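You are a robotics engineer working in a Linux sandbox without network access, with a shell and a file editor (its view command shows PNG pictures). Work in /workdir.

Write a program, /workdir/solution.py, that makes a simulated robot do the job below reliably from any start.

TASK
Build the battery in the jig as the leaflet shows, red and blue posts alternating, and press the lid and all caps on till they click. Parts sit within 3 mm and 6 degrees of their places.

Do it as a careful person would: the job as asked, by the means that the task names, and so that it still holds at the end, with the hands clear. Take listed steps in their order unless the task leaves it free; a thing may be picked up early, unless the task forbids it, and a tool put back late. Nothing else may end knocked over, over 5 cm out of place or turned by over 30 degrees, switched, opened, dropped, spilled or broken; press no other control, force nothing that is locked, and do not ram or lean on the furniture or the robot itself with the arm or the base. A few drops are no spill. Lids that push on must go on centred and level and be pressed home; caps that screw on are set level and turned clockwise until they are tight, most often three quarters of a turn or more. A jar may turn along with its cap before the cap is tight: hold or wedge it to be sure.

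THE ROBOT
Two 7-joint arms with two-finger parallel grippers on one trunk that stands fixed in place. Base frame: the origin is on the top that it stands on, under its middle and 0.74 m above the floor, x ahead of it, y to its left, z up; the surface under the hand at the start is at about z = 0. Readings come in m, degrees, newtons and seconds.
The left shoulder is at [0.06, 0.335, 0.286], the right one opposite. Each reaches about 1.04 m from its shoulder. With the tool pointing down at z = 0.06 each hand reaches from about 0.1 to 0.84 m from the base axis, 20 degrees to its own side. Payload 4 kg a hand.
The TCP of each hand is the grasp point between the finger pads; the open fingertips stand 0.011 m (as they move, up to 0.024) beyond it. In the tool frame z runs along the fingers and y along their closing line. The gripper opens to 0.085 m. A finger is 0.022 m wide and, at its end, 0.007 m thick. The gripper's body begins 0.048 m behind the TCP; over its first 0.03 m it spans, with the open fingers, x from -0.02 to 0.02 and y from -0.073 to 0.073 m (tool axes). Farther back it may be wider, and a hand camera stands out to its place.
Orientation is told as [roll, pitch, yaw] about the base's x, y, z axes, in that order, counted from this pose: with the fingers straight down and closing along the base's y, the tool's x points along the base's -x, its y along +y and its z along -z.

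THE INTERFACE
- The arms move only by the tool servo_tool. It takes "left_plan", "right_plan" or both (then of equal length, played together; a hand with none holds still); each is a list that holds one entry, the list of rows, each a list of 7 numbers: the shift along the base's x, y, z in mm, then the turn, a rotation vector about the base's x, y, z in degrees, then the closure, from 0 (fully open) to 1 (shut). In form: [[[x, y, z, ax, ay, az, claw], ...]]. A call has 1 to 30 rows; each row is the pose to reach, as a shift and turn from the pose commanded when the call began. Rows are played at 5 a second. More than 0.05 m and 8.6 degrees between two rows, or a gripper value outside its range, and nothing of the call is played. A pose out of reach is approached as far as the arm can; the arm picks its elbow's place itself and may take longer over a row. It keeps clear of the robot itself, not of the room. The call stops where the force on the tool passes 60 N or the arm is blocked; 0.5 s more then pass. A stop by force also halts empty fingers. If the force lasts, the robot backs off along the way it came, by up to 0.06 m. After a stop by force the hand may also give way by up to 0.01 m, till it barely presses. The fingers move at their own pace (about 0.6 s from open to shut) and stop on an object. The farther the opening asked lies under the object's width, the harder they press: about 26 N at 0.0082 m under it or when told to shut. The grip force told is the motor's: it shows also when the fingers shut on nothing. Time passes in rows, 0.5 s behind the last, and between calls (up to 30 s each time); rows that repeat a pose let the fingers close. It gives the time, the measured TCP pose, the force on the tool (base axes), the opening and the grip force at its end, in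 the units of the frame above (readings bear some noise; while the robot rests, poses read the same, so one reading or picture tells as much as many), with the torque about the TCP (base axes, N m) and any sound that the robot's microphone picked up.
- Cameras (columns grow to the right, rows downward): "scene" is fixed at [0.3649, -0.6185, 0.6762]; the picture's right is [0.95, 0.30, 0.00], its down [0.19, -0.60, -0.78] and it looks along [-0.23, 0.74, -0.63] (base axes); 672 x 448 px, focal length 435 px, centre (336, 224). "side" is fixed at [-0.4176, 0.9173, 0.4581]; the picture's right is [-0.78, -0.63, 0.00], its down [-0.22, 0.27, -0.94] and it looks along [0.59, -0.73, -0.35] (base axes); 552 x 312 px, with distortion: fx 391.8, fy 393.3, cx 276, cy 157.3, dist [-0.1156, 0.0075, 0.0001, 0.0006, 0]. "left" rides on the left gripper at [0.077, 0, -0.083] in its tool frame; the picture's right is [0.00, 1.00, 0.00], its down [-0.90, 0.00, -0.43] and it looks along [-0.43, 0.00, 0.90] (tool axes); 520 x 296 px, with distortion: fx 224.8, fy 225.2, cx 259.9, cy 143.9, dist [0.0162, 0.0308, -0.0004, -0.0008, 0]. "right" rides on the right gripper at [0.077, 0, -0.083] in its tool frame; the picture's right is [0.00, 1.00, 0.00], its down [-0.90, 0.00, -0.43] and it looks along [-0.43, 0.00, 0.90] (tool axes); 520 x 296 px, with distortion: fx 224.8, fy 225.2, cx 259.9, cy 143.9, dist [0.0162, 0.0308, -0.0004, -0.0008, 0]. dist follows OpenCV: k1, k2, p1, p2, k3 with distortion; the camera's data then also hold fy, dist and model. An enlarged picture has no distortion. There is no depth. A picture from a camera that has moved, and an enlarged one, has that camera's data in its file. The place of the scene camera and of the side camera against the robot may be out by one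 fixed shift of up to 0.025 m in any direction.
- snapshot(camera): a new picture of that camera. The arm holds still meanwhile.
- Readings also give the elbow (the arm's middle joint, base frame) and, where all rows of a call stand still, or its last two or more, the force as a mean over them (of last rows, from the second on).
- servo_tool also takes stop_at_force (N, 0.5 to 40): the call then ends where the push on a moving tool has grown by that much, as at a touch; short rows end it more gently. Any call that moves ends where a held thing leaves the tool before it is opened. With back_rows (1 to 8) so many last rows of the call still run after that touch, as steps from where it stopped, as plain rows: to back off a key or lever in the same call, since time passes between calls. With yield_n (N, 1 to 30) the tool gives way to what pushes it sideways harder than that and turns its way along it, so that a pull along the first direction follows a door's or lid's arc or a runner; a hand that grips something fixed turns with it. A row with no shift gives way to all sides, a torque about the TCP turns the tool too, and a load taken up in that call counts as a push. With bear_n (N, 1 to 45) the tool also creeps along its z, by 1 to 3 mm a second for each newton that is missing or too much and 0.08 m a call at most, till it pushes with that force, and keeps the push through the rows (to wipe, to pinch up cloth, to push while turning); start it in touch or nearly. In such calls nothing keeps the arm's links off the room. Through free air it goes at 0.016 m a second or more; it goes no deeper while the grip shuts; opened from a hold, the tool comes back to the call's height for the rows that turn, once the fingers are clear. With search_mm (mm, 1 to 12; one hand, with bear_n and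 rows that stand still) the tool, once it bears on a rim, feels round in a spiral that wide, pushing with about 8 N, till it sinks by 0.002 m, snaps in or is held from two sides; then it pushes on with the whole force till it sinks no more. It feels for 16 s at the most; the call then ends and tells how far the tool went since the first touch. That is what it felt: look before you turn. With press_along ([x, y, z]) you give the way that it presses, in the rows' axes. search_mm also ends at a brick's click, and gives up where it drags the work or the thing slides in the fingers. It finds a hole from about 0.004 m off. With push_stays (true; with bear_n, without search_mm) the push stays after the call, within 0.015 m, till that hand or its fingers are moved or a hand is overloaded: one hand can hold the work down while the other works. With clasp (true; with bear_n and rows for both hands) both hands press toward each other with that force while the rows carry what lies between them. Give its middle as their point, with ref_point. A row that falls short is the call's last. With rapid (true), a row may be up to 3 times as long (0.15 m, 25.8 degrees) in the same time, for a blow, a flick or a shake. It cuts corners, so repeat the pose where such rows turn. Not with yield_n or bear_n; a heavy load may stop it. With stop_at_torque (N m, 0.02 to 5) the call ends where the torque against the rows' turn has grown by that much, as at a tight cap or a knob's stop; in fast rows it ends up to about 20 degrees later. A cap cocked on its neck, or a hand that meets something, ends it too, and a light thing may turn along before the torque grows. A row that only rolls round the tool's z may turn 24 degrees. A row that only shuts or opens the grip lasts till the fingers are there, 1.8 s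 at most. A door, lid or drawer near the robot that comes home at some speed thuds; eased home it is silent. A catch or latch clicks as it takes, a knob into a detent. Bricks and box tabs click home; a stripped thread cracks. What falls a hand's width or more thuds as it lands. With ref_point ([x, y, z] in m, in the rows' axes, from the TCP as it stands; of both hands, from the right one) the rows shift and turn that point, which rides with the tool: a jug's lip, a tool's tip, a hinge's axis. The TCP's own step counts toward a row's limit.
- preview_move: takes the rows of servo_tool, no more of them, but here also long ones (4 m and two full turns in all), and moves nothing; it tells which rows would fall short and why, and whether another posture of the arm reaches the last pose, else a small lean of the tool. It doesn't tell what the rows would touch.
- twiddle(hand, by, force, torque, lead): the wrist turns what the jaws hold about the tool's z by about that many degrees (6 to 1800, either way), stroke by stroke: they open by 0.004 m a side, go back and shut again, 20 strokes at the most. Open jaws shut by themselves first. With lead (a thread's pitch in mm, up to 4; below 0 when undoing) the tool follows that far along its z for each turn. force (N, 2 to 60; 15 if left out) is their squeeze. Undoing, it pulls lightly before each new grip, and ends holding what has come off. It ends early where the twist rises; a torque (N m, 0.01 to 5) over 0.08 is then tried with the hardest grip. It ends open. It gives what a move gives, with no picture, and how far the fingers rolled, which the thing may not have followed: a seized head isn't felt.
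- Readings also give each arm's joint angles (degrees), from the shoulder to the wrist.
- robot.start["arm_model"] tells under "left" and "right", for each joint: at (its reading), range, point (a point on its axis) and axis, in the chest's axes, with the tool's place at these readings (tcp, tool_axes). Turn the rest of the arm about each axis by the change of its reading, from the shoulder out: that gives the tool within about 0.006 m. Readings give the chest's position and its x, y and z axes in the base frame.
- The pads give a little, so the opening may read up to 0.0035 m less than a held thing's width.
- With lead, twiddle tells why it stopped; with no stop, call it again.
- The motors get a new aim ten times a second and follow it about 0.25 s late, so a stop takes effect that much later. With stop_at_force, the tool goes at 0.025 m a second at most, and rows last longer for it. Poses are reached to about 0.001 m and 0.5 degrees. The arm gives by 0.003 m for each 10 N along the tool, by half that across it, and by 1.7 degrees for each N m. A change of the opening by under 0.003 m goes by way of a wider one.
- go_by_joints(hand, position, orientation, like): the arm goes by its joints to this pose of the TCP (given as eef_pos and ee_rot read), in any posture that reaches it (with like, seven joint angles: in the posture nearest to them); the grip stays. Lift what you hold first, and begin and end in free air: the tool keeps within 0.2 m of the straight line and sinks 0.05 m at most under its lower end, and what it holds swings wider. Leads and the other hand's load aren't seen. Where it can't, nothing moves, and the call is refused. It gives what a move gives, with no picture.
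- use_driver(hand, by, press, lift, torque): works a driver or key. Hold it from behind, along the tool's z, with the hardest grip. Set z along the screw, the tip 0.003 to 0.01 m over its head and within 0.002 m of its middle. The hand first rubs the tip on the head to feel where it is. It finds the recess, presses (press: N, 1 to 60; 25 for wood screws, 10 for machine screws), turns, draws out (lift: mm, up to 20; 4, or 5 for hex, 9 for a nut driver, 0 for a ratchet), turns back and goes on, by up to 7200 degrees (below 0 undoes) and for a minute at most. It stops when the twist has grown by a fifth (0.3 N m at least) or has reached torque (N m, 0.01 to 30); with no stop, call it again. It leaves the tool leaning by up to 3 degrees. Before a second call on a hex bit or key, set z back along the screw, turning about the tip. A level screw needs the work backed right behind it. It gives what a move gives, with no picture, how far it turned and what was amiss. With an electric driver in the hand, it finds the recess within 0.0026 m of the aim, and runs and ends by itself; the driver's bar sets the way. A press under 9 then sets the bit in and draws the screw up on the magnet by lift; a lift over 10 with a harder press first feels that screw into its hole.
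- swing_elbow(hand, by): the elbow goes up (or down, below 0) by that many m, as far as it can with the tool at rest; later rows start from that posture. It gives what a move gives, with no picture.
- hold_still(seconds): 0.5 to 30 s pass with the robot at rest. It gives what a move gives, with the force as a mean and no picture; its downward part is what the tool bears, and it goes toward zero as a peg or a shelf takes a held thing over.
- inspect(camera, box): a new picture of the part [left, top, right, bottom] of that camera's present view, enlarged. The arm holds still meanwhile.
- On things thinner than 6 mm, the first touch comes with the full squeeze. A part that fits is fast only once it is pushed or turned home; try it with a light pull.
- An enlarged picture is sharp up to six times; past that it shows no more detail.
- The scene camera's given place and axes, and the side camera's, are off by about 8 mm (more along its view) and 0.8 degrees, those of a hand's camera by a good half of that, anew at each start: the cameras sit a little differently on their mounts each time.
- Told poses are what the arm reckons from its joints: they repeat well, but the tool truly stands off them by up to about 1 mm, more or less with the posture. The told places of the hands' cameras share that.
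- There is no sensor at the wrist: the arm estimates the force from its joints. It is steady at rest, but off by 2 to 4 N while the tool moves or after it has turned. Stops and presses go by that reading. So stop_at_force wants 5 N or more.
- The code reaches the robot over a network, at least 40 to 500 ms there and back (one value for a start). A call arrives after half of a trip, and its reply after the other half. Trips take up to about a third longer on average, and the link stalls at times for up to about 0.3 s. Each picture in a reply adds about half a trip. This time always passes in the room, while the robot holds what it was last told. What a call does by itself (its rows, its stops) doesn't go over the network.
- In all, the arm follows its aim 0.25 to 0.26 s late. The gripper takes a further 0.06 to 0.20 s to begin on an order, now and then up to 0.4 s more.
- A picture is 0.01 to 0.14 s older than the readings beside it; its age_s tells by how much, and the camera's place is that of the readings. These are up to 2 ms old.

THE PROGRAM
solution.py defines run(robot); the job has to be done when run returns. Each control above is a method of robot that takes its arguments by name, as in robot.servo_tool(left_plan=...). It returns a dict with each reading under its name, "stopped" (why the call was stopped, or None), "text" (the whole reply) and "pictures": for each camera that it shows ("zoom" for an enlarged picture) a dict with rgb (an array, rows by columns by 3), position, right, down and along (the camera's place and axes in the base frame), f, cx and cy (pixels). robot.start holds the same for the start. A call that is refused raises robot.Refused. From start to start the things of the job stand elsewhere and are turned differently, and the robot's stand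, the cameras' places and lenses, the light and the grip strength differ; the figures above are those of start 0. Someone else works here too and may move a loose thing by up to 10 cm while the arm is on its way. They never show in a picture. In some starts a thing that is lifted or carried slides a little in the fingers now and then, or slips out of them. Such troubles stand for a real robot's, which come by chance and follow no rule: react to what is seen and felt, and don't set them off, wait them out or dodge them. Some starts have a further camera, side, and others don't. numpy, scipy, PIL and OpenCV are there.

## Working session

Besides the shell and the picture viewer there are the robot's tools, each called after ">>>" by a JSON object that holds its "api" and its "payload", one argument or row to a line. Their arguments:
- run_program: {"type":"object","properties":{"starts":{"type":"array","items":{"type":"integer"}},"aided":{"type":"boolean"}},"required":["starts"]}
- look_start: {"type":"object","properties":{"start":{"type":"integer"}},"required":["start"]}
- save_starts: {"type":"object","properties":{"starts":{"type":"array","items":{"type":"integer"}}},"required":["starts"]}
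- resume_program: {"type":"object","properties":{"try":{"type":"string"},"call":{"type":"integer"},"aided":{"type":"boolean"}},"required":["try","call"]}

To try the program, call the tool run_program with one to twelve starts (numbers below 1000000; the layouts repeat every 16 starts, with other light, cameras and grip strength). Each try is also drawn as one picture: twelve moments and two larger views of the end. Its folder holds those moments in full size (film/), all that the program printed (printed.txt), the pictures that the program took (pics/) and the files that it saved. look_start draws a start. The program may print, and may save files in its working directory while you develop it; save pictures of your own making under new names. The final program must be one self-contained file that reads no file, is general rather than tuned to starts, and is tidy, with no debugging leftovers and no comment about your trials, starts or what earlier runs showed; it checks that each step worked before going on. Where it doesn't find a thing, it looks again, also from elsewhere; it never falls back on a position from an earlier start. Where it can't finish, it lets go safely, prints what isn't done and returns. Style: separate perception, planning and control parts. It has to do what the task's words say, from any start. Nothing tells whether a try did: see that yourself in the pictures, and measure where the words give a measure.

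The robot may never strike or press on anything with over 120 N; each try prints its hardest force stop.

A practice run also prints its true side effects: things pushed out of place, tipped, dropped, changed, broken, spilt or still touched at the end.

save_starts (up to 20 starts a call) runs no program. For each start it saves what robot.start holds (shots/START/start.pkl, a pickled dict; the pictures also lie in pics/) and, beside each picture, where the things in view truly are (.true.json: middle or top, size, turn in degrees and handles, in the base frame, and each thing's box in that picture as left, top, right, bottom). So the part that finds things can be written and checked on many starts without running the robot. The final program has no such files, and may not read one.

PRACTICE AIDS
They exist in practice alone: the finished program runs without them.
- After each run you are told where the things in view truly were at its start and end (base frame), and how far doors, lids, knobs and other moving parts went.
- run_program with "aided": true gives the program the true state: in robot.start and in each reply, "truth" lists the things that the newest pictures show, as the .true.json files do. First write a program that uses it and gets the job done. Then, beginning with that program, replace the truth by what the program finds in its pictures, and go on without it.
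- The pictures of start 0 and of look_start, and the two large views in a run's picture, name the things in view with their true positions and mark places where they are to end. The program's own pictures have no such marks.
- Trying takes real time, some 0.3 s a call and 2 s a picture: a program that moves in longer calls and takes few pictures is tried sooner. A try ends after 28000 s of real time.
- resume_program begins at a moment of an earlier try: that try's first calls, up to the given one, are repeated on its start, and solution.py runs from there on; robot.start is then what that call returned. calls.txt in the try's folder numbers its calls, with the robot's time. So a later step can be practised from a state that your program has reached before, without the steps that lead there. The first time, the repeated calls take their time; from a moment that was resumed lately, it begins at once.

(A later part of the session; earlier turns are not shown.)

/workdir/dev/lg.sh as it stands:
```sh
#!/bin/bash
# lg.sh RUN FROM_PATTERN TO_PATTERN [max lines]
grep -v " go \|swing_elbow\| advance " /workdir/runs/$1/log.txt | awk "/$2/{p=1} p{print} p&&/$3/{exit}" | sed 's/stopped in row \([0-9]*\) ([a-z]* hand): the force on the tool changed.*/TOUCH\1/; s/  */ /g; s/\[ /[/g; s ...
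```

```bash
cd /workdir && W=190 bash dev/lg.sh 018_start6 "DONE cell link 4-5" "DONE vent cap of cell 6" 170
```

```text
501s #313 fill DONE cell link 4-5 cpu 8.1
501s #313 take right lid [334.0 -562.5 0.0 yaw 21.8 tilt 0.0] w 28 lean 0 in tool [0. -6. 53.2]
515s #320 refit lid sup 0.99 [332.3 -560.9 -0.5 yaw 21.9 tilt 0.5] moved [-1.7 1.6 -0.5] [-0.1 0.5 -0.1] err [-1.6 -1.1 -0.5] true tilt 0 yaw -68.0
520s #322 set_fingers 0.0 -> 28.1 F [0.2, 1.5, 6.3] 
522s #323 put right bench [300.0 -5.3 4.0 yaw 45.0 tilt 0.0] lean 0
531s #327 refit held lid sup 0.99 [298.7 -7.6 34.6 yaw 44.9 tilt 0.3] moved [-1.7 -1.5 -1.5] [-0.1 0.1 -0. ] err [-1.4 -1.6 -1.4] true tilt 0 yaw -45.0
536s #329 reply [0.3069, -0.0005, 0.0566] F [-0.1, 0.9, -2.4] w 0.0281 TOUCH10
536s #329 lower off [0.9 -0.4 -1.9] 
537s #330 set_fingers 37.1 -> 37.6 F [0.7, 0.5, -1.5] 
539s #333 refit lid sup 0.99 [299.3 -5.3 2.0 yaw 45.1 tilt 2.3] moved [-1.3 0.7 -0.1] [1.3 1.5 0. ] err [-0.9 -1.3 -1. ] true tilt 2 yaw -45.0
539s #333 take left lid [299.3 -5.3 3.5 yaw 45.1 tilt 2.3] w 28 lean 2 in tool [0. 6. 53.2]
550s #337 refit lid sup 0.88 [299.5 -2.7 3.2 yaw 45.2 tilt 1.4] moved [0.2 2.5 -0.3] [0.3 1.1 -0.2] err [-1. 1.5 0.2] true tilt 2 yaw -45.0
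554s #339 set_fingers 0.0 -> 28.1 F [1.2, -3.0, 2.5] 
557s #340 put left seat [199.2 -200.4 77.8 yaw 0.0 tilt 0.0] lean 0
560s #343 refit held lid sup 0.95 [197.9 -199.9 107.8 yaw 0.2 tilt 1.7] moved [-1.5 0.5 -1.3] [-1.3 -1.2 0.2] err [-0.6 1.7 -1.2] true tilt 2 yaw -90.0
560s #344 refit case sup 0.00 [199.2 -200.4 -0.2 yaw 0.0 tilt 0.0] moved [0. 0. 0.] [-0. 0. -0.] 
564s #346 reply [0.2055, -0.1986, 0.1324] F [-1.4, 1.4, 1.6] w 0.0281 TOUCH7
564s #346 lower off [-0.2 1.1 0.1] 
568s #347 reply [0.2055, -0.1984, 0.13] F [-0.1, 2.5, 0.8] w 0.0281 heard: snap | TOUCH13
569s #348 set_fingers 37.1 -> 37.6 F [-0.2, 1.8, -0.6] 
571s #351 refit lid sup 0.97 [199.3 -199.4 75.4 yaw -0.0 tilt 0.5] moved [0.3 -0.2 -0. ] [0. 0.6 0.1] err [-0.7 1.8 -1.6] true tilt 0 yaw -90.0
571s #351 fill DONE lid cpu 4.6
571s #351 take left vent cap [26.2 -171.6 11.0 yaw 3.7 tilt 0.0] w 18 lean 0 in tool [0. 0. 25.2]
577s #354 refit vent cap sup 0.88 [25.9 -169.9 11.0 yaw 6.1 tilt 0.5] moved [-0.3 1.6 0. ] [-0. 0.5 -2.4] err [-0.1 1.1 0. ] true tilt 0 yaw 165.0
582s #356 set_fingers 0.0 -> 18.0 F [0.3, -1.1, 1.2] 
584s #357 put left seat [205.3 -137.7 115.2 yaw 30.0 tilt 0.0] lean 0
587s #360 refit held vent cap sup 0.88 [204.3 -136.4 147.8 yaw 30.0 tilt 1.0] moved [-0.4 0.8 -0.4] [0.3 1. 0.1] err [-0.7 1.6 -1.2] true tilt 0 yaw -171.0
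587s #362 refit lid sup 0.97 [198.7 -199.4 75.5 yaw -0.1 tilt 0.0] moved [-0.6 -0.2 0.1] [0. 0. 0.1] err [-1.3 1.6 -1.5] true tilt 0 yaw -90.0
591s #364 reply [0.2063, -0.1393, 0.1441] F [0.1, 0.1, 0.5] w 0.018 TOUCH7
591s #364 lower off [0.5 -0.6 3.4] 
594s #365 reply [0.2061, -0.1391, 0.1427] F [-0.8, 0.7, 1.4] w 0.018 heard: snap, pop | TOUCH10
595s #366 reply [0.2062, -0.1391, 0.1426] F [-0.5, 0.5, 0.6] w 0.0275 heard: snap
595s #366 set_fingers 27.0 -> 27.5 F [-0.5, 0.5, 0.6] 
596s #369 refit vent cap sup 0.78 [205.7 -138.3 117.5 yaw 26.2 tilt 2.5] moved [0.5 -0.2 0.2] [0.7 2.6 3.8] err [-0.3 0.7 -0.5] true tilt 0 yaw -172.0
596s #369 fill DONE vent cap of cell 1 cpu 3.7
596s #369 take right vent cap [137.6 -685.3 11.0 yaw -163.9 tilt 0.0] w 18 lean 15 in tool [-9.2 0. 25.1]
609s #375 refit vent cap sup 0.94 [138.0 -684.0 11.0 yaw -165.4 tilt 1.6] moved [0.4 1.3 -0. ] [-1.8 0.7 1.1] err [-1. -0. -0.] true tilt 0 yaw -153.0
614s #377 set_fingers 0.0 -> 18.0 F [-0.3, -0.7, 0.1] 
616s #378 put right seat [205.3 -162.3 115.2 yaw 60.0 tilt 0.0] lean 15
628s #384 refit held vent cap sup 0.43 [205.5 -162.3 149.5 yaw 60.1 tilt 0.2] moved [0. 0. 0.] [-0. -0. 0.] err [-0.5 0.7 0.5] true tilt 1 yaw 73.0
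628s #386 refit held vent cap sup 0.63 [205.6 -165.8 155.0 yaw 60.0 tilt 6.3] moved [0. -3.5 5.5] [-0.2 6.5 -0.1] err [-0.4 -2.8 6. ] true tilt 1 yaw 73.0
628s #388 refit lid sup 0.99 [200.4 -201.0 75.8 yaw -0.2 tilt 0.0] moved [1.1 -1.9 0.4] [-0. 0. 0.1] err [0.4 -0. -1.2] true tilt 0 yaw -90.0
628s #388 put right bench [300.0 11.6 15.0 yaw 60.0 tilt 0.0] lean 9
638s #392 refit held vent cap sup 0.73 [300.3 12.8 47.8 yaw 58.6 tilt 15.2] moved [0.2 1. -1.2] [0.6 -15.5 0.3] err [0.3 -2.2 3.8] true tilt 6 yaw 73.0
638s #392 put right bench [300.0 11.6 15.0 yaw 75.0 tilt 0.0] lean 24
641s #395 refit held vent cap sup 0.60 [300.3 11.7 48.6 yaw 75.2 tilt 0.3] moved [0. 0. 0.] [-0. 0. -0.] err [0.3 -1.3 4.6] true tilt 9 yaw 88.0
641s #397 refit held vent cap sup 0.90 [299.7 12.7 42.5 yaw 74.5 tilt 15.5] moved [-0.6 1. -6.1] [-0.3 15.8 -0.1] err [-0.3 -0.3 -1.5] true tilt 9 yaw 88.0
641s #397 put right seat [205.3 -162.3 115.2 yaw 30.0 tilt 0.0] lean 9
645s #400 refit held vent cap sup 0.89 [205.4 -163.7 150.8 yaw 29.8 tilt 0.7] moved [0.2 -1.1 1.3] [-0.1 -0.8 0.2] err [0.4 -0.7 -1.2] true tilt 6 yaw 43.0
645s #402 refit lid sup 0.85 [200.6 -201.5 75.7 yaw -0.2 tilt 0.0] moved [1.3 -2.3 0.3] [-0. -0. 0.1] err [0.6 -0.5 -1.3] true tilt 0 yaw -90.0
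650s #404 reply [0.2044, -0.1676, 0.1452] F [-0.5, -1.3, 1.9] w 0.018 TOUCH7
650s #404 lower off [-0.1 -0.4 3.1] 
652s #405 reply [0.2046, -0.167, 0.1437] F [-0.4, -0.1, 1.0] w 0.0176 heard: snap | TOUCH7
653s #406 set_fingers 26.6 -> 26.5 F [-0.3, 0.7, -0.4] 
654s #409 refit vent cap sup 0.80 [206.8 -164.7 115.8 yaw 16.9 tilt 6.0] moved [-0.1 -0.3 -1.4] [-0.5 5.8 12.9] err [0.8 -0.7 -2.2] true tilt 0 yaw 44.0
654s #409 take left vent cap [206.8 -164.7 115.8 yaw 17.0 tilt 0.0] w 18 lean 0 in tool [-0. 0. 25.2]
670s #415 refit vent cap sup 0.82 [203.8 -162.9 116.1 yaw -1.7 tilt 3.9] moved [-3. 1.9 0.3] [1.6 3.6 18.8] err [-2.2 1.1 -1.9] true tilt 0 yaw 44.0
670s #415 fill DONE vent cap of cell 2 cpu 11.3
670s #415 take right vent cap [201.0 -632.1 11.0 yaw 171.2 tilt 0.0] w 18 lean 15 in tool [-9.2 0. 25.1]
683s #421 refit vent cap sup 0.92 [201.8 -632.1 11.0 yaw 168.5 tilt 2.1] moved [0.8 0. -0. ] [-2.6 0.3 2. ] err [-1.2 -1.1 -0. ] true tilt 0 yaw 95.0
688s #423 set_fingers 0.0 -> 18.0 F [-0.8, 1.0, 0.2] 
690s #424 put right seat [205.3 -186.9 115.2 yaw -90.0 tilt 0.0] lean 15
695s #427 refit held vent cap sup 0.88 [204.7 -189.1 149.1 yaw -90.6 tilt 4.8] moved [-0.5 -1.8 0.1] [-0.1 5. 0.2] err [-0.3 -2.1 0.1] true tilt 1 yaw -164.0
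695s #429 refit lid sup 0.91 [200.4 -201.6 75.8 yaw -0.1 tilt 0.0] moved [1.1 -2.5 0.4] [-0. 0. 0.1] err [0.4 -0.6 -1.2] true tilt 0 yaw -90.0
699s #431 reply [0.2036, -0.1925, 0.1437] F [-0.2, 0.8, -1.4] w 0.018 heard: snap | TOUCH6
699s #431 lower off [-0.4 -0.6 2.4] 
701s #432 reply [0.2041, -0.1919, 0.1433] F [-0.8, -0.8, -0.3] w 0.018 heard: pop | TOUCH7
702s #433 reply [0.2039, -0.1922, 0.1433] F [-0.5, -0.7, -0.6] w 0.0275 heard: snap
702s #433 set_fingers 27.0 -> 27.5 F [-0.5, -0.7, -0.6] 
704s #436 refit vent cap sup 0.88 [206.6 -188.6 115.8 yaw -93.9 tilt 4.4] moved [0.1 0.9 -1.8] [-0.7 4.1 3.6] err [0.6 -0.6 -2.2] true tilt 0 yaw -163.0
704s #436 fill DONE vent cap of cell 3 cpu 2.3
704s #436 take right vent cap [25.8 -628.0 11.0 yaw -154.0 tilt 0.0] w 18 lean 15 in tool [-9.2 0. 25.1]
709s #439 refit vent cap sup 0.96 [26.2 -628.4 11.0 yaw -152.0 tilt 1.5] moved [0.4 -0.4 -0. ] [1.5 1. -1.6] err [-0.8 -1.4 -0. ] true tilt 0 yaw 14.0
713s #441 set_fingers 0.0 -> 17.6 F [0.1, 1.1, 0.5] 
716s #442 put right seat [205.3 -211.5 115.2 yaw -75.0 tilt 0.0] lean 15
721s #445 refit held vent cap sup 0.81 [205.9 -213.1 149.3 yaw -75.2 tilt 1.6] moved [0.8 -1.5 0.3] [0. 2. 0.5] err [-0.1 -2.1 0.3] true tilt 1 yaw 93.0
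721s #447 refit lid sup 0.87 [200.6 -201.6 75.6 yaw -0.0 tilt 0.0] moved [1.3 -2.4 0.2] [-0. 0. 0.] err [0.6 -1.6 -1.4] true tilt 0 yaw -90.0
725s #449 reply [0.204, -0.2156, 0.1466] F [0.5, -0.1, 2.1] w 0.0176 TOUCH5
725s #449 lower off [-0.4 0. 4.3] 
727s #450 reply [0.2043, -0.2157, 0.1446] F [1.3, -0.5, 0.3] w 0.0176 TOUCH7
728s #451 reply [0.2044, -0.2157, 0.1447] F [1.1, -0.3, 0.1] w 0.0265 heard: snap
728s #451 set_fingers 26.6 -> 26.5 F [1.1, -0.3, 0.1] 
730s #454 refit vent cap sup 0.88 [206.5 -214.0 117.7 yaw -72.2 tilt 2.5] moved [0.1 -0.1 0.1] [1.8 2.2 -2.6] err [0.5 -1. -0.3] true tilt 0 yaw 93.0
730s #454 take left vent cap [206.5 -214.0 117.7 yaw -72.2 tilt 0.0] w 18 lean 0 in tool [-0. -0. 25.2]
742s #459 refit vent cap sup 0.66 [205.8 -211.7 117.9 yaw -78.0 tilt 2.0] moved [-0.7 2.3 0.2] [-0. 2. 5.8] err [-0.2 1.3 -0.1] true tilt 0 yaw 93.0
747s #461 set_fingers 0.0 -> 17.6 F [-1.1, 2.0, -0.4] 
750s #462 reply [0.2061, -0.212, 0.1768] F [-0.1, 0.2, -1.2] w 0.0176 heard: pop
750s #462 put left seat [205.3 -211.5 115.2 yaw -90.0 tilt 0.0] lean 0
751s #465 refit held vent cap sup 0.64 [204.9 -211.2 149.9 yaw -90.1 tilt 0.6] moved [-0.7 -0.3 0.7] [-0. 0.7 -0. ] err [-1.1 0.8 0.9] true tilt 0 yaw 81.0
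751s #467 refit lid sup 0.96 [199.3 -198.4 75.4 yaw -0.0 tilt 0.0] moved [-0. 0.8 0. ] [0. 0. 0.] err [-0.7 1.6 -1.6] true tilt 0 yaw -90.0
756s #469 reply [0.206, -0.2119, 0.1449] F [-0.6, 0.7, 0.6] w 0.0176 TOUCH6
756s #469 lower off [0. -0.9 4.6] 
758s #470 reply [0.206, -0.2121, 0.1438] F [0.1, 0.4, -0.2] w 0.0176 heard: snap | TOUCH11
760s #471 set_fingers 26.6 -> 26.5 F [-0.7, 0.6, -0.5] 
761s #474 refit vent cap sup 0.86 [205.6 -212.0 118.8 yaw -93.8 tilt 1.0] moved [0.4 0. 0.1] [0.3 0.6 3.7] err [-0.4 1. 0.8] true tilt 0 yaw 81.0
761s #474 fill DONE vent cap of cell 4 cpu 3.0
761s #474 take left vent cap [223.1 -465.1 11.0 yaw -116.8 tilt 0.0] w 18 lean 30 in tool [-10.3 0. 24.6]
764s #477 refit vent cap sup 0.97 [222.4 -462.3 11.0 yaw -116.8 tilt 0.3] moved [-0.7 2.8 -0. ] [0.2 0.2 0.1] err [16.4 -249.3 -107. ] true tilt 0 yaw 81.0
769s #479 set_fingers 0.0 -> 17.6 F [-1.1, 0.0, 1.2] 
771s #480 put left seat [205.3 -236.1 115.2 yaw -135.0 tilt 0.0] lean 30
777s #484 refit held vent cap sup 0.76 [203.8 -237.2 150.6 yaw -134.8 tilt 1.3] moved [-1.4 -0.9 1.4] [-0.7 -1. -1. ] err [-2.2 -24.2 32.6] true tilt 0 yaw 81.0
777s #486 refit lid sup 0.95 [199.4 -199.1 75.3 yaw -0.4 tilt 0.0] moved [0.1 0.1 -0.1] [-0.2 -0. 0.3] err [-0.6 0.9 -1.7] true tilt 0 yaw -90.0
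780s #488 reply [0.2071, -0.232, 0.146] F [-0.1, 0.6, 0.3] w 0.0176 TOUCH4
780s #488 lower off [0.2 -0.6 5.9] 
783s #489 reply [0.2067, -0.2316, 0.1448] F [0.1, -0.8, 0.9] w 0.0176 heard: snap | TOUCH11
784s #490 set_fingers 26.6 -> 26.5 F [0.3, 0.3, -0.4] 
786s #493 refit vent cap sup 0.90 [205.7 -236.6 119.9 yaw -134.2 tilt 2.4] moved [0.7 -0.2 0. ] [2.3 0.8 -0.1] err [-0.3 -23.6 1.9] true tilt 0 yaw 81.0
786s #493 fill DONE vent cap of cell 5 cpu 1.2
786s #493 take left vent cap [95.0 -210.6 9.0 yaw -178.9 tilt 90.0] w 18 lean 15 in tool [-8.5 0. 20.7]
794s #496 refit vent cap sup 0.82 [95.8 -208.3 8.7 yaw -115.6 tilt 89.2] moved [0.8 2.2 -0.4] [1.7 0.9 -0. ] err [-110.2 4.7 -109.3] true tilt 0 yaw 81.0
799s #498 set_fingers 0.0 -> 18.0 F [0.2, -0.4, -0.2] 
801s #499 put left bench [300.0 11.6 13.0 yaw -135.0 tilt 90.0] lean 0
809s #503 refit held vent cap sup 0.96 [298.6 12.3 45.5 yaw -133.0 tilt 89.5] moved [-1.4 1. -1.7] [-0. 0.2 -0.4] err [92.6 151.3 -72.5] true tilt 0 yaw -172.0
814s #505 reply [0.3073, 0.0051, 0.0304] F [-0.5, -0.8, 0.8] w 0.018 TOUCH11
814s #505 lower off [-0. 0.1 -5.3] 
816s #506 set_fingers 27.0 -> 27.5 F [-0.1, -1.0, 0.5] 
817s #509 refit vent cap sup 0.88 [302.5 13.5 8.0 yaw -128.1 tilt 88.2] moved [2.5 1.9 0.3] [0.6 1.8 0. ] err [96.5 152.5 -110. ] true tilt 0 yaw -172.0
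817s #509 take right vent cap [302.5 13.5 9.0 yaw -44.9 tilt 90.0] w 18 lean 15 in tool [-12.3 0. 21.9]
833s #515 refit vent cap sup 0.83 [304.2 12.6 8.9 yaw -84.1 tilt 89.5] moved [1.7 -1. -0.1] [-0.3 0.5 0.4] err [98.2 151.6 -109.1] true tilt 0 yaw -172.0
837s #517 set_fingers 0.0 -> 17.6 F [-0.5, 1.0, -0.7] 
840s #518 put right seat [205.3 -260.7 115.2 yaw 135.0 tilt 0.0] lean 75
853s #524 refit held vent cap sup 1.00 [204.6 -263.1 150.4 yaw 134.5 tilt 1.3] moved [-0.8 -2.5 1.1] [-0.3 -1.3 -0.3] err [-1.4 -50.1 32.4] true tilt 0 yaw 81.0
853s #526 refit lid sup 0.96 [198.5 -200.7 75.9 yaw -0.2 tilt 0.0] moved [-0.8 -1.5 0.5] [-0.2 0. 0. ] err [-1.5 0.3 -1.1] true tilt 0 yaw -90.0
857s #528 reply [0.2183, -0.2735, 0.1365] F [0.1, -1.2, 0.6] w 0.0176 TOUCH5
857s #528 lower off [0.2 -0.5 4.3] 
859s #529 reply [0.2186, -0.2738, 0.1351] F [3.4, -1.5, 1.4] w 0.0176 heard: snap | TOUCH7
860s #530 set_fingers 26.6 -> 26.5 F [1.4, 0.1, 0.4] 
862s #533 refit vent cap sup 1.00 [204.7 -263.4 118.8 yaw 149.2 tilt 1.0] moved [0. -0.5 0.1] [13.9 -1.6 -2.9] err [-1.3 -50.4 0.8] true tilt 0 yaw 81.0
862s #533 fill DONE vent cap of cell 6 cpu 7.7
```

```bash
cd /workdir && W=175 bash dev/lg.sh 018_start0 "DONE plate group in cell 4" "DONE plate group in cell 6" 30; echo; W=175 bash dev/lg.sh 018_start0 "DONE vent cap of cell 1" "DONE vent cap of cell 2" 30; echo;  W=175 bash dev/lg.sh 018_start0 "DONE vent cap of cell 5" "END" 48
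```

```text
629s #324 fill DONE plate group in cell 4 cpu 10.9
629s #324 take left plate group [170.3 369.0 2.7 yaw -0.3 tilt 0.0] w 53 lean 45 in tool [-64.2 0. 73. ]
648s #331 refit plate group sup 0.84 [169.1 368.9 2.9 yaw 0.0 tilt 0.3] moved [-1.2 -0.1 0.2] [0. 0. -0.4] err [-0.7 -1.1 -3.6] true tilt 0 yaw -90.0
654s #333 set_fingers 0.0 -> 56.3 F [0.1, -0.6, 0.9] 
655s #334 set_fingers 64.6 -> 64.4 F [0.0, -0.6, 0.8] 
655s #334 TROUBLE the fingers did not close on the part as planned 
656s #335 take left plate group [169.3 368.9 2.9 yaw 0.0 tilt 0.0] w 53 lean 45 in tool [64.2 -0. 73. ]
670s #339 refit plate group sup 0.42 [169.3 368.9 2.9 yaw 0.0 tilt 0.0] moved [0. 0. 0.] [-0. 0. -0.] err [-0.7 -1.1 -3.6] true tilt 0 yaw -90.0
670s #339 TROUBLE a plate group is not where it was 
684s #346 find_marked plate group [] 
738s #386 find_marked plate group [0.95] cpu 2.3
738s #386 add plate group [169.6 369.4 4.5 yaw -0.3 tilt 0.0] 
738s #386 take left plate group [169.6 369.4 4.5 yaw -0.3 tilt 0.0] w 53 lean 45 in tool [64.2 -0. 73. ]
752s #389 refit plate group sup 0.77 [169.9 366.9 5.4 yaw -0.3 tilt 0.5] moved [0.3 -2.5 0.9] [-0.1 0.5 0.1] err [-0.2 -3.5 -1.1] true tilt 0 yaw -90.0
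757s #391 set_fingers 0.0 -> 51.9 F [0.4, 0.4, 1.3] 
762s #392 put left seat [199.7 138.0 12.2 yaw -180.0 tilt 0.0] lean 45
774s #398 refit held plate group sup 0.74 [199.6 142.9 108.8 yaw -179.9 tilt 5.2] moved [-0.5 6.1 0.4] [-0.3 -5.5 -0.4] err [-0.4 2. 0.1] true tilt 6 yaw 90.0
774s #399 refit case sup 1.00 [199.3 201.6 0.7 yaw -0.1 tilt 0.0] moved [-0.3 2.1 0.5] [0.1 0. 0.1] 
781s #401 reply [0.1994, 0.1363, 0.109] F [0.5, 1.0, -3.2] w 0.0519 TOUCH14
781s #401 lower off [-0.3 -0.1 -0.6] 
782s #402 set_fingers 60.9 -> 61.2 F [0.6, 1.0, -0.7] 
784s #405 refit plate group sup 0.74 [199.3 137.5 11.9 yaw -179.1 tilt 2.0] moved [-0.2 -2.5 -0.1] [-1.2 2. -0.8] err [-0.6 -0. 0.4] true tilt 0 yaw 90.0
784s #405 fill DONE plate group in cell 6 cpu 18.3

1034s #552 fill DONE vent cap of cell 1 cpu 8.5
1034s #552 take right vent cap [8.3 153.3 11.0 yaw -174.4 tilt 0.0] w 18 lean 0 in tool [0. 0. 25.2]
1042s #555 refit vent cap sup 0.85 [8.7 153.4 11.2 yaw -166.7 tilt 2.0] moved [0.4 0.1 0.2] [-0.6 1.9 -7.8] err [0.7 -0.6 0.2] true tilt 0 yaw 88.0
1047s #557 set_fingers 0.0 -> 18.0 F [-1.8, 0.2, -0.7] 
1049s #558 put right seat [206.8 236.5 117.6 yaw 164.8 tilt 0.0] lean 0
1054s #561 refit held vent cap sup 0.71 [208.5 237.1 151.7 yaw 164.8 tilt 0.2] moved [1.3 0.4 1.2] [-0.4 0.4 -0. ] err [0.5 0.1 0.7] true tilt 0 yaw 59.0
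1054s #563 refit lid sup 0.98 [200.9 199.8 77.3 yaw 0.0 tilt 0.0] moved [0.3 0.2 -0.5] [0. -0. -0.3] err [0.9 -1.2 0.3] true tilt 0 yaw -90.0
1059s #565 reply [0.2061, 0.2365, 0.1449] F [-1.6, 0.4, 2.2] w 0.018 TOUCH7
1059s #565 lower off [-0.1 0.2 3.1] 
1062s #566 reply [0.206, 0.2375, 0.141] F [-0.1, 1.8, 1.9] w 0.018 TOUCH13
1063s #567 set_fingers 27.0 -> 26.7 F [-0.9, 0.6, 0.1] 
1065s #570 refit vent cap sup 0.56 [206.7 238.0 116.3 yaw 165.1 tilt 0.2] moved [0. 0. 0.] [0. 0. -0.] err [0.7 1. -2.7] true tilt 0 yaw 59.0
1065s #570 TROUBLE a vent cap is not where it was 
1081s #582 find_small yellow [207. 236. 124.] views [578, 580, 582] vent cap [207.3 236.2 120.9 yaw 135.7 tilt 1.0] 0.97 cpu 1.4
1081s #582 add vent cap [207.3 236.2 120.9 yaw 135.7 tilt 0.0] 
1090s #584 reply [0.2076, 0.2368, 0.1525] F [0.2, -8.5, 22.9] w 0.0 heard: snap
1092s #587 refit vent cap sup 0.88 [206.9 237.0 117.8 yaw -6.8 tilt 3.7] moved [-0.4 0.7 0.5] [5.1 1.2 142.4] err [0.9 -1. -0.2] true tilt 0 yaw 59.0
1092s #587 fill DONE vent cap of cell 2 cpu 5.2

1184s #646 fill DONE vent cap of cell 5 cpu 1.9
1184s #646 take left vent cap [161.6 -302.6 11.0 yaw -24.2 tilt 0.0] w 18 lean 15 in tool [9.2 0. 25.1]
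1201s #653 refit vent cap sup 0.83 [160.8 -302.8 11.1 yaw -25.4 tilt 0.2] moved [-0.7 -0.2 0.1] [0.1 0. 1.2] err [-0.2 -0.8 0.1] true tilt 0 yaw 94.0
1206s #655 set_fingers 0.0 -> 17.7 F [-2.1, -0.7, 0.1] 
1208s #656 put left seat [206.4 138.1 117.6 yaw -90.2 tilt 0.0] lean 15
1214s #659 refit held vent cap sup 0.44 [205.8 138.0 151.9 yaw -90.2 tilt 0.0] moved [0. 0. 0.] [0. -0. 0.] err [-0.2 0. -0.1] true tilt 0 yaw 30.0
1214s #661 refit held vent cap sup 0.46 [205.8 138.0 151.9 yaw -90.2 tilt 0.0] moved [0. 0. 0.] [0. -0. 0.] err [-0.2 0. -0.1] true tilt 0 yaw 30.0
1214s #661 TROUBLE the part does not show in the fingers as it should 
1214s #661 put left seat [206.4 138.1 117.6 yaw 44.8 tilt 0.0] lean 15
1220s #664 refit held vent cap sup 1.00 [205.6 137.3 152.0 yaw 44.8 tilt 0.8] moved [-0.7 -0.8 -0. ] [-0.4 -0.9 0.2] err [-0.4 -0.7 -0. ] true tilt 0 yaw 165.0
1220s #666 refit lid sup 0.96 [199.5 200.2 76.6 yaw 0.2 tilt 0.0] moved [-1.1 0.6 -1.1] [-0.1 0. -0.4] err [-0.5 -0.8 -0.4] true tilt 0 yaw -90.0
1224s #668 reply [0.204, 0.1377, 0.1455] F [0.8, 0.5, 0.9] w 0.0177 TOUCH5
1224s #668 lower off [-0.5 0.2 2.8] 
1226s #669 reply [0.2049, 0.1376, 0.142] F [0.3, 0.1, 0.8] w 0.0177 TOUCH8
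1228s #670 reply [0.2039, 0.1374, 0.1421] F [1.0, 0.6, -1.3] w 0.0267 heard: snap
1228s #670 set_fingers 26.7 -> 26.7 F [1.0, 0.6, -1.3] 
1229s #673 refit vent cap sup 0.78 [204.3 137.3 115.8 yaw 48.3 tilt 1.1] moved [-1.9 -1.5 0. ] [-0.3 -1. -3.1] err [-2.7 -1.7 -2.2] true tilt 0 yaw 166.0
1246s #678 reply [0.2053, 0.1372, 0.1529] F [-0.8, -2.1, 3.2] w 0.0 TOUCH22
1248s #681 refit vent cap sup 0.80 [207.1 139.2 117.8 yaw 3.5 tilt 2.7] moved [2.8 1.9 0. ] [0.6 2.6 44.8] err [0.1 0.2 -0.2] true tilt 0 yaw 166.0
1255s #683 reply [0.2072, 0.1392, 0.1528] F [-1.0, -3.5, 0.4] w 0.0 TOUCH24
1256s #686 refit vent cap sup 0.82 [207.0 139.4 117.8 yaw 5.1 tilt 3.0] moved [-0. 0.2 0.1] [-1. 2.8 -1.6] err [0. 0.4 -0.2] true tilt 0 yaw 166.0
1263s #688 reply [0.2076, 0.1394, 0.1529] F [-1.1, -3.0, 1.9] w 0.0 TOUCH23
1264s #691 refit vent cap sup 0.84 [206.6 139.0 118.0 yaw 1.8 tilt 2.9] moved [-0.4 -0.4 0.2] [0.4 2.9 3.3] err [-0.4 -0. -0. ] true tilt 0 yaw 166.0
1270s #693 reply [0.2071, 0.1388, 0.1527] F [-1.6, 0.7, 1.7] w 0.0 TOUCH22
1272s #696 refit vent cap sup 0.90 [206.7 138.9 117.8 yaw 7.5 tilt 3.7] moved [0.1 -0. 0.2] [-0.4 3.7 -5.7] err [-0.3 -0.1 -0.2] true tilt 0 yaw 166.0
1279s #698 reply [0.2065, 0.1391, 0.1529] F [-0.3, 0.8, 2.9] w 0.0 TOUCH23
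1280s #701 refit vent cap sup 0.94 [206.7 139.3 117.8 yaw -14.2 tilt 3.7] moved [0. 0.4 0. ] [1.1 3.5 21.8] err [-0.3 0.3 -0.2] true tilt 0 yaw 166.0
1287s #703 reply [0.2067, 0.139, 0.1529] F [-0.1, -1.7, 1.7] w 0.0 TOUCH23
1288s #706 refit vent cap sup 0.78 [206.9 139.1 118.0 yaw -26.6 tilt 3.4] moved [0.2 -0.2 0.2] [0.2 3.4 12.4] err [-0.1 0.1 -0. ] true tilt 0 yaw 166.0
1295s #708 reply [0.2069, 0.1392, 0.1529] F [1.7, 0.2, -2.1] w 0.0 TOUCH24
1296s #711 refit vent cap sup 0.82 [206.9 139.0 118.0 yaw -26.6 tilt 4.1] moved [-0.1 -0.1 0.2] [0. 4.1 -0. ] err [-0.1 0. -0. ] true tilt 0 yaw 166.0
1303s #713 reply [0.2076, 0.1394, 0.1528] F [0.5, -0.3, 1.4] w 0.0 TOUCH24
1304s #716 refit vent cap sup 0.78 [207.2 139.4 117.8 yaw -0.4 tilt 3.4] moved [0.4 0.3 0.1] [-1.5 3.1 -26.2] err [0.2 0.4 -0.2] true tilt 0 yaw 166.0
1311s #718 reply [0.2075, 0.1394, 0.1529] F [-0.3, -1.7, 0.8] w 0.0 TOUCH23
1312s #721 refit vent cap sup 0.78 [207.0 138.8 117.8 yaw -5.3 tilt 3.7] moved [-0.2 -0.5 0. ] [0.9 3.6 5. ] err [0. -0.2 -0.2] true tilt 0 yaw 166.0
1319s #723 reply [0.2069, 0.1387, 0.1529] F [0.4, -0.2, 2.6] w 0.0 TOUCH23
1320s #726 refit vent cap sup 0.90 [207.1 138.8 118.0 yaw 11.1 tilt 3.1] moved [0.1 -0. 0.2] [-0.4 3.1 -16.4] err [0.1 -0.2 0. ] true tilt 0 yaw 166.0
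1327s #728 reply [0.208, 0.1386, 0.1529] F [0.3, -1.8, 3.3] w 0.0 TOUCH23
1328s #731 refit vent cap sup 0.86 [207.4 139.1 118.0 yaw 15.9 tilt 3.5] moved [0.3 0.2 0.2] [-0.1 3.5 -4.8] err [0.4 0.1 0. ] true tilt 0 yaw 166.0
1335s #733 reply [0.2069, 0.1393, 0.1529] F [0.2, -2.4, 1.9] w 0.0 TOUCH24
1336s #736 refit vent cap sup 0.78 [207.1 139.3 118.0 yaw 16.4 tilt 4.0] moved [-0.2 0.2 0.2] [0.1 4. -0.6] err [0.1 0.3 -0. ] true tilt 0 yaw 166.0
1343s #738 reply [0.2062, 0.1392, 0.1528] F [1.7, -2.5, 3.5] w 0.0 TOUCH23
1344s #741 refit vent cap sup 0.88 [206.9 139.2 117.8 yaw -12.3 tilt 3.7] moved [-0.3 -0.1 0.1] [1.1 3.4 28.7] err [-0.1 0.2 -0.2] true tilt 0 yaw 166.0
1351s #743 reply [0.2065, 0.1388, 0.1528] F [-1.6, -2.0, 2.4] w 0.0 TOUCH24
1352s #746 refit vent cap sup 0.82 [207.2 139.2 117.8 yaw 0.4 tilt 3.9] moved [0.4 0. 0.1] [-0.4 3.8 -12.7] err [0.2 0.2 -0.2] true tilt 0 yaw 166.0
1359s #748 reply [0.2076, 0.1397, 0.1528] F [0.6, -1.4, 1.4] w 0.0 TOUCH24
1360s #751 refit vent cap sup 0.74 [207.1 139.0 117.9 yaw -2.2 tilt 3.6] moved [-0.1 -0.2 0.2] [0.6 3.5 2.6] err [0.1 0. -0.1] true tilt 0 yaw 166.0
1368s #753 reply [0.2071, 0.1398, 0.153] F [-0.8, -0.1, 1.9] w 0.0 TOUCH24
```

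```bash
cd /workdir && W=170 bash dev/lg.sh 018_start15 "DONE plate group in cell 2" "DONE plate group in cell 6" 62
```

```text
350s #194 fill DONE plate group in cell 2 cpu 1.2
350s #194 take left plate group [169.3 162.4 6.0 yaw 0.3 tilt 0.0] w 53 lean 15 in tool [-20.6 0. 93.6]
358s #198 refit plate group sup 0.75 [170.0 161.3 5.9 yaw 0.1 tilt 0.5] moved [0.7 -1.1 -0.1] [-0.2 -0.5 0.2] err [-0.1 -0.3 -0.6] true tilt 0 yaw -90.0
364s #200 set_fingers 0.0 -> 52.0 F [0.2, 0.9, 0.4] 
369s #201 put left seat [199.7 -213.6 12.1 yaw -179.9 tilt 0.0] lean 15
371s #202 reply [0.1835, 0.0747, 0.2052] F [1.1, 1.0, -0.9] w 0.0 stopped in row 8 (left hand): the held thing left the tool; the commanded pose is now the measured one
371s #202 TROUBLE a plate group has slipped out of the fingers 
389s #211 find_marked plate group [0.83] cpu 0.8
389s #211 add plate group [117.2 126.7 22.0 yaw -14.2 tilt 90.6] 
389s #211 take right plate group [168.8 210.0 6.0 yaw 0.1 tilt 0.0] w 53 lean 0 in tool [0. 0. 96.3]
416s #219 refit plate group sup 0.82 [169.1 206.9 6.0 yaw 0.0 tilt 0.8] moved [0.3 -3.1 -0. ] [-0. -0.8 0. ] err [-0.9 -2.5 -0.5] true tilt 0 yaw -90.0
422s #221 set_fingers 0.0 -> 52.0 F [-2.8, 1.2, 1.3] 
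427s #222 put right bench [300.0 18.5 4.0 yaw 45.0 tilt 0.0] lean 0
430s #223 reply [0.3, 0.0192, 0.1966] F [0.9, -2.0, 0.0] w 0.0 heard: thud | stopped in row 9 (right hand): the held thing left the tool; the commanded pose is now the me
430s #223 TROUBLE a plate group has slipped out of the fingers 
446s #232 find_marked plate group [0.86] cpu 1.1
446s #232 add plate group [297.5 53.0 0.0 yaw 39.6 tilt 0.0] 
446s #232 take left plate group [297.5 53.0 0.0 yaw 39.6 tilt 0.0] w 53 lean 0 in tool [-0. 0. 96.3]
460s #237 refit plate group sup 0.65 [297.1 55.2 -0.3 yaw 39.8 tilt 0.8] moved [-0.4 2.2 -0.3] [0.1 -0.8 -0.2] err [-0.5 0.7 -0.8] true tilt 0 yaw -50.0
466s #239 set_fingers 0.0 -> 52.0 F [-0.6, -0.2, 2.1] 
470s #240 put left seat [199.7 -213.6 12.1 yaw -179.9 tilt 0.0] lean 0
476s #243 refit held plate group sup 0.78 [198.9 -214.2 106.1 yaw 180.0 tilt 0.4] moved [-0.5 -0.5 -2.4] [-0.1 0.3 -0. ] err [0.7 -1.4 -2.4] true tilt 0 yaw 90.0
476s #244 refit case sup 1.00 [200.4 -200.3 -0.2 yaw 0.1 tilt 0.0] moved [0.8 1. -0.2] [0. -0. -0.1] 
484s #246 reply [0.2002, -0.2112, 0.1084] F [-0.7, -0.7, -2.0] w 0.052 TOUCH16
484s #246 lower off [-0. -0.7 -1.8] 
485s #247 set_fingers 61.0 -> 61.2 F [-1.1, -1.1, 0.3] 
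487s #250 refit plate group sup 0.89 [199.8 -213.3 11.6 yaw 179.9 tilt 0.9] moved [-0.3 -0.1 1.6] [-0.1 -0.9 0.1] err [-0.1 -0.6 0.1] true tilt 0 yaw 90.0
487s #250 fill DONE plate group in cell 4 cpu 12.4
487s #250 take right plate group [117.2 126.7 22.0 yaw -14.2 tilt 90.6] w 78 lean 18 in tool [39.8 0. 6.2]
517s #259 refit plate group sup 0.67 [115.8 126.4 21.3 yaw -13.6 tilt 89.5] moved [-1.4 -0.2 -0.7] [-0.9 -0.9 -0.5] err [-1.5 -0.8 0.7] true tilt 90 yaw -14.0
523s #261 set_fingers 0.0 -> 79.6 F [-3.3, 1.2, 0.5] 
528s #262 put right bench [300.0 -721.5 14.1 yaw -90.0 tilt 90.0] lean 5
538s #266 refit held plate group sup 0.67 [297.8 -721.2 106.0 yaw -89.4 tilt 89.9] moved [-1.7 0.1 -4. ] [0.1 -0.2 -0.1] err [-1.7 0.3 0.1] true tilt 90 yaw 52.0
546s #268 reply [0.2614, -0.7219, 0.0234] F [-0.7, 0.7, -1.5] w 0.0792 TOUCH16
546s #268 lower off [-0.4 -0.3 -4.2] 
547s #269 set_fingers 88.2 -> 85.3 F [-0.5, 0.2, 0.3] 
549s #272 refit plate group sup 0.81 [299.7 -722.4 9.4 yaw -90.0 tilt 89.7] moved [0.2 -0.6 -0.2] [0.2 0. 0.1] err [-1.8 -0.4 -0.3] true tilt 90 yaw -180.0
549s #272 take right plate group [299.7 -722.4 10.1 yaw -90.0 tilt 90.0] w 53 lean 15 in tool [-84.8 -0. 37.3]
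560s #277 refit plate group sup 0.84 [302.7 -723.0 9.9 yaw -89.9 tilt 89.9] moved [3. -0.6 -0.2] [0. 0.1 -0.1] err [1.2 -1.1 -0.1] true tilt 90 yaw -180.0
566s #279 set_fingers 0.0 -> 52.0 F [-0.7, 0.3, 1.8] 
571s #280 put right seat [199.7 -262.8 12.1 yaw -179.9 tilt 0.0] lean 75
580s #285 refit held plate group sup 0.51 [199.7 -263.1 107.9 yaw -179.6 tilt 0.4] moved [0. 0. 0.] [-0. -0. 0.] err [-0.1 -19. -6.6] true tilt 35 yaw 89.0
580s #287 refit held plate group sup 0.71 [198.1 -221.0 121.5 yaw 179.8 tilt 34.4] moved [-1.7 42.1 13.7] [-0.6 34.6 0.9] err [-1.3 -1.6 0.4] true tilt 35 yaw 89.0
580s #288 refit case sup 1.00 [198.7 -200.8 0.8 yaw 0.1 tilt 0.0] moved [-1. 0.6 0.7] [0. -0. 0.] 
580s #288 put right bench [300.0 18.5 4.0 yaw 90.0 tilt 0.0] lean 40
596s #293 refit held plate group sup 0.87 [300.3 16.2 98.2 yaw 89.8 tilt 0.8] moved [0.1 -2.1 -1.3] [-0.6 -0.6 -0.4] err [-1.5 -0.2 -1.3] true tilt 1 yaw 0.0
605s #295 reply [0.2975, 0.0183, 0.0974] F [-0.6, 1.2, -1.5] w 0.052 TOUCH17
605s #295 lower off [0.1 -0.1 -4.6] 
606s #296 set_fingers 61.0 -> 61.2 F [-0.7, 0.2, 1.4] 
608s #299 refit plate group sup 0.88 [300.7 18.9 -0.8 yaw 89.8 tilt 0.1] moved [0.7 0. -0.2] [-0.2 0.2 -0.2] err [-0.4 -0.1 -1.3] true tilt 0 yaw 0.0
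608s #299 take left plate group [300.6 18.9 0.0 yaw 89.8 tilt 0.0] w 53 lean 0 in tool [0. -0. 96.3]
627s #306 refit plate group sup 0.68 [300.9 18.9 -0.3 yaw 89.5 tilt 0.3] moved [0.3 -0. -0.3] [0.2 -0.1 0.2] err [-0.1 -0.3 -0.8] true tilt 0 yaw 0.0
632s #308 set_fingers 0.0 -> 52.0 F [1.0, -0.6, 0.4] 
637s #309 put left seat [199.7 -262.8 12.1 yaw -179.9 tilt 0.0] lean 0
642s #312 refit held plate group sup 0.82 [199.9 -263.6 105.5 yaw -179.4 tilt 0.1] moved [-0. -0.5 -1.8] [-0.1 0.2 -0.3] err [-0.1 -1.6 -2. ] true tilt 0 yaw 90.0
642s #313 refit case sup 1.00 [200.2 -201.3 -0.1 yaw -0.0 tilt 0.0] moved [0.5 -0. -0.2] [0. 0. 0.1] 
650s #315 reply [0.1998, -0.2621, 0.1086] F [0.1, 0.3, -1.2] w 0.052 TOUCH16
650s #315 lower off [-0.4 -0.4 -1.8] 
651s #316 set_fingers 61.0 -> 61.2 F [0.2, 0.7, -0.1] 
653s #319 refit plate group sup 0.92 [199.9 -262.9 9.9 yaw 179.9 tilt 0.3] moved [-0.1 0.3 -0.1] [0.2 -0.3 0.2] err [-0. -0.6 -1.6] true tilt 0 yaw 90.0
653s #319 fill DONE plate group in cell 6 cpu 13.7
```

```bash
cd /workdir && grep -n "TROUBLE\|DONE" runs/018_start15/log.txt | cut -c1-120 | sed -n 8,30p; grep -n "TROUBLE\|DONE" runs/018_start13/log.txt | cut -c1-120 | head -16; ls shots | head -40 | tr '\n' ' '
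```

```text
281:653s #319 fill DONE plate group in cell 6 cpu 13.7
298:685s #336 fill DONE cell link 1-2 cpu 1.6
305:696s #342 __init__ TROUBLE the fingers did not close on the part as planned 
322:730s #360 fill DONE cell link 3-4 cpu 2.1
328:744s #365 __init__ TROUBLE a cell link is not where it was 
353:792s #394 fill DONE cell link 5-6 cpu 4.9
386:858s #431 fill DONE cell link 2-3 cpu 2.0
394:883s #439 __init__ TROUBLE the left arm cannot reach that far 
411:928s #457 __init__ TROUBLE a cell link has slipped out of the fingers 
453:1039s #521 __init__ TROUBLE a cell link is not where it was 
480:1099s #553 fill DONE cell link 4-5 cpu 32.5
133:298s #160 fill DONE plate group in cell 1 cpu 1.4
140:310s #166 __init__ TROUBLE a plate group has slipped out of the fingers 
161:348s #189 fill DONE plate group in cell 3 cpu 3.3
178:380s #206 fill DONE plate group in cell 5 cpu 1.3
195:419s #225 fill DONE plate group in cell 2 cpu 1.2
212:453s #243 fill DONE plate group in cell 4 cpu 1.3
241:524s #274 fill DONE plate group in cell 6 cpu 11.9
257:548s #291 __init__ TROUBLE a cell link is not where it was 
268:570s #304 fill DONE cell link 1-2 cpu 4.0
286:610s #323 fill DONE cell link 3-4 cpu 2.3
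302:635s #339 fill DONE cell link 5-6 cpu 1.4
318:658s #355 fill DONE cell link 2-3 cpu 1.1
338:698s #377 fill DONE cell link 4-5 cpu 1.0
348:720s #385 __init__ TROUBLE a lid has slipped out of the fingers 
371:769s #411 fill DONE lid cpu 8.5
0 1 10 11 12 13 14 15 2 3 4 5 6 7 8 9 
```

```bash
cd /workdir && f() { sed -n "$2p" runs/$1/log.txt | grep -v " go \|swing_elbow\| advance " | sed 's/stopped in row \([0-9]*\) ([a-z]* hand): the force on the tool changed.*/TOUCH\1/; s/  */ /g; s/\[ /[/g; s/__init__ //' | cut -c1-185; echo; }; f 018_start15 299,312; f 018_start15 323,340;  f 018_start15 387,460; f 018_start13 243,268
```

```text
685s #336 take left cell link [70.2 -127.7 5.0 yaw 23.8 tilt 0.0] w 16 lean 0 in tool [0. 0. 20.8]
690s #339 refit cell link sup 0.85 [70.5 -125.8 5.1 yaw 23.7 tilt 2.4] moved [0.4 1.9 0.1] [0. 2.4 0.1] err [0.5 0.2 0.1] true tilt 0 yaw -156.0
695s #341 set_fingers 0.0 -> 0.0 F [0.4, -0.8, -1.2] 
696s #342 set_fingers 27.5 -> 28.1 F [0.4, -0.7, -1.0] 
696s #342 TROUBLE the fingers did not close on the part as planned 
698s #343 take left cell link [23.5 -186.6 5.0 yaw 176.8 tilt 0.0] w 16 lean 0 in tool [0. -0. 20.8]
701s #346 refit cell link sup 0.80 [24.5 -185.2 5.1 yaw 176.6 tilt 2.7] moved [1. 1.4 0.1] [0.1 2.7 0.2] err [0.5 -0.2 0.1] true tilt 0 yaw -3.0
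706s #348 set_fingers 0.0 -> 15.9 F [0.3, -0.3, -0.4] 
709s #349 put left seat [221.9 -201.3 90.1 yaw -89.9 tilt 0.0] lean 0

730s #360 take left cell link [70.5 -125.8 5.0 yaw 23.7 tilt 0.0] w 16 lean 0 in tool [-0. 0. 20.8]
744s #365 refit cell link sup 0.00 [70.5 -125.8 5.0 yaw 23.7 tilt 0.0] moved [0. 0. 0.] [0. 0. 0.] err [26.5 -71.8 0. ] true tilt 0 yaw -156.0
744s #365 TROUBLE a cell link is not where it was 
768s #378 find_small yellow [43. -55. 4.] views [374, 376, 378] cell link [42.3 -53.6 1.2 yaw 24.3 tilt 179.2] 0.97 cpu 1.6
768s #378 add cell link [42.3 -53.6 5.0 yaw 24.3 tilt 180.0] 
768s #378 take left cell link [296.4 -74.7 5.0 yaw 117.1 tilt 180.0] w 16 lean 0 in tool [11. 0. 20.8]

858s #431 take left cell link [42.3 -53.6 5.0 yaw 24.3 tilt 180.0] w 41 lean 30 in tool [-4. 0. 21.2]
877s #436 refit cell link sup 0.88 [43.3 -53.6 4.6 yaw 24.3 tilt 178.2] moved [1. -0. -0.4] [1.5 0.3 0.9] err [-0.7 0.4 -0.4] true tilt 0 yaw -156.0
882s #438 set_fingers 0.0 -> 40.8 F [1.1, -0.9, 1.7] 
883s #439 reply [0.0467, -0.0601, 0.0407] F [0.5, 0.6, -0.3] w 0.0408 left hand out of reach, approached as far as the arm can: row 4 (row 4: the arm would meet the robot's body; short 
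883s #439 TROUBLE the left arm cannot reach that far 
885s #440 put left bench [300.0 -1.5 9.0 yaw 135.0 tilt 180.0] lean 30
896s #443 refit held cell link sup 0.94 [299.7 -1.0 44.5 yaw 134.9 tilt 176.7] moved [-0.2 0.2 -2.1] [-0.1 -3.5 -0.3] err [-0.3 0. -1.5] true tilt 0 yaw -45.0
902s #445 reply [0.3067, 0.0044, 0.0258] F [0.8, -1.8, 0.1] w 0.0408 TOUCH12
902s #445 lower off [0.1 -0.3 -5.5] 
904s #446 set_fingers 49.8 -> 49.6 F [0.6, -2.3, -0.3] 
905s #449 refit cell link sup 1.00 [299.5 -2.4 3.2 yaw 134.6 tilt 177.2] moved [-0.4 -0.6 -0.3] [-1.2 2.1 -0.5] err [-0.5 -0.4 -1.8] true tilt 0 yaw -45.0
905s #449 take left cell link [299.5 -2.4 5.0 yaw 134.6 tilt 180.0] w 16 lean 0 in tool [0. 0. 20.8]
910s #452 refit cell link sup 0.84 [299.9 -1.7 5.1 yaw 134.8 tilt 177.5] moved [0.4 0.7 0.1] [0.1 2.5 -0.2] err [-0.1 0.3 0.1] true tilt 0 yaw -45.0
916s #454 set_fingers 0.0 -> 15.9 F [-0.2, -1.1, 2.1] 
918s #455 put left seat [177.4 -225.9 90.1 yaw -89.9 tilt 180.0] lean 0
928s #457 reply [0.2098, -0.1949, 0.1853] F [0.6, 2.3, -2.6] w 0.0 heard: thud | stopped in row 17 (left hand): the held thing left the tool; the commanded pose is now the measured one
928s #457 TROUBLE a cell link has slipped out of the fingers 
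1002s #506 find_small yellow [332. -46. 8.] views [502, 504, 506] cell link [331.7 -45.6 5.4 yaw -137.5 tilt 90.0] 0.85 cpu 1.4
1002s #506 add cell link [331.7 -45.6 7.8 yaw -137.5 tilt 90.0] 
1002s #506 take right cell link [331.7 -45.6 7.8 yaw -137.5 tilt 90.0] w 41 lean 60 in tool [-4. 0. 21.2]
1016s #509 refit cell link sup 0.92 [331.7 -45.4 7.4 yaw -137.5 tilt 90.0] moved [0. 0.3 -0.4] [0. 0. -0.] err [0.7 -0.4 -0.6] true tilt 90 yaw -138.0
1022s #511 set_fingers 0.0 -> 40.8 F [-0.8, 2.1, 0.6] 
1024s #512 put right bench [300.0 38.5 9.0 yaw -135.0 tilt 180.0] lean 30
1031s #515 refit held cell link sup 0.93 [298.3 40.4 47.4 yaw -134.8 tilt 179.2] moved [-2. 1.7 0.2] [-0.2 -0.7 0.2] err [-2.7 1.4 -0.6] true tilt 0 yaw -135.0
1036s #517 reply [0.3123, 0.0271, 0.0253] F [-2.9, -0.9, 0.7] w 0.0408 TOUCH10
1036s #517 lower off [0.1 0.2 -0.9] 
1037s #518 set_fingers 49.8 -> 49.6 F [-2.7, -1.1, 0.4] 
1039s #521 refit cell link sup 0.11 [300.3 38.7 8.1 yaw -135.2 tilt 179.7] moved [0. 0. 0.] [-0. 0. -0.] err [-4.7 3.7 3.1] true tilt 0 yaw -136.0
1039s #521 TROUBLE a cell link is not where it was 

524s #274 take right cell link [301.8 60.0 5.0 yaw 129.5 tilt 180.0] w 16 lean 0 in tool [0. 0. 20.8]
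528s #277 refit cell link sup 0.98 [300.6 59.5 5.1 yaw 129.6 tilt 178.6] moved [-1.2 -0.5 0.1] [-0.1 1.4 -0.1] err [-1.4 -0.5 0.1] true tilt 0 yaw -51.0
534s #279 set_fingers 0.0 -> 16.0 F [-1.1, -0.2, -0.2] 
536s #280 put right seat [221.5 -51.5 90.6 yaw 90.2 tilt 180.0] lean 0
540s #284 refit held cell link sup 0.86 [220.9 -52.9 128.6 yaw 90.8 tilt 178.1] moved [-0.5 -0.5 0.8] [0.5 1.6 -0.7] err [-1.1 0.1 0.6] true tilt 0 yaw -89.0
540s #285 refit case sup 1.00 [199.4 -99.9 1.3 yaw 0.3 tilt 0.0] moved [-0. 0.8 0.7] [-0. 0. -0.1] 
545s #287 reply [0.2223, -0.0509, 0.1129] F [0.4, 0.2, -0.2] w 0.016 TOUCH9
545s #287 lower off [-0. 0. 0.5] 
547s #288 set_fingers 25.0 -> 24.4 F [0.6, 0.8, 0.2] 
548s #291 refit cell link sup 0.51 [221.4 -50.7 91.7 yaw 90.1 tilt 179.7] moved [0. 0. 0.] [0. 0. 0.] err [-0.6 -0.7 0.7] true tilt 0 yaw -90.0
548s #291 TROUBLE a cell link is not where it was 
570s #304 find_small yellow [222. -52. 93.] views [299, 302, 304] cell link [221.5 -50.6 90.7 yaw -90.0 tilt 0.4] 0.84 cpu 1.9
570s #304 add cell link [221.5 -50.6 90.7 yaw -90.0 tilt 0.0] 
570s #304 fill DONE cell link 1-2 cpu 4.0
```

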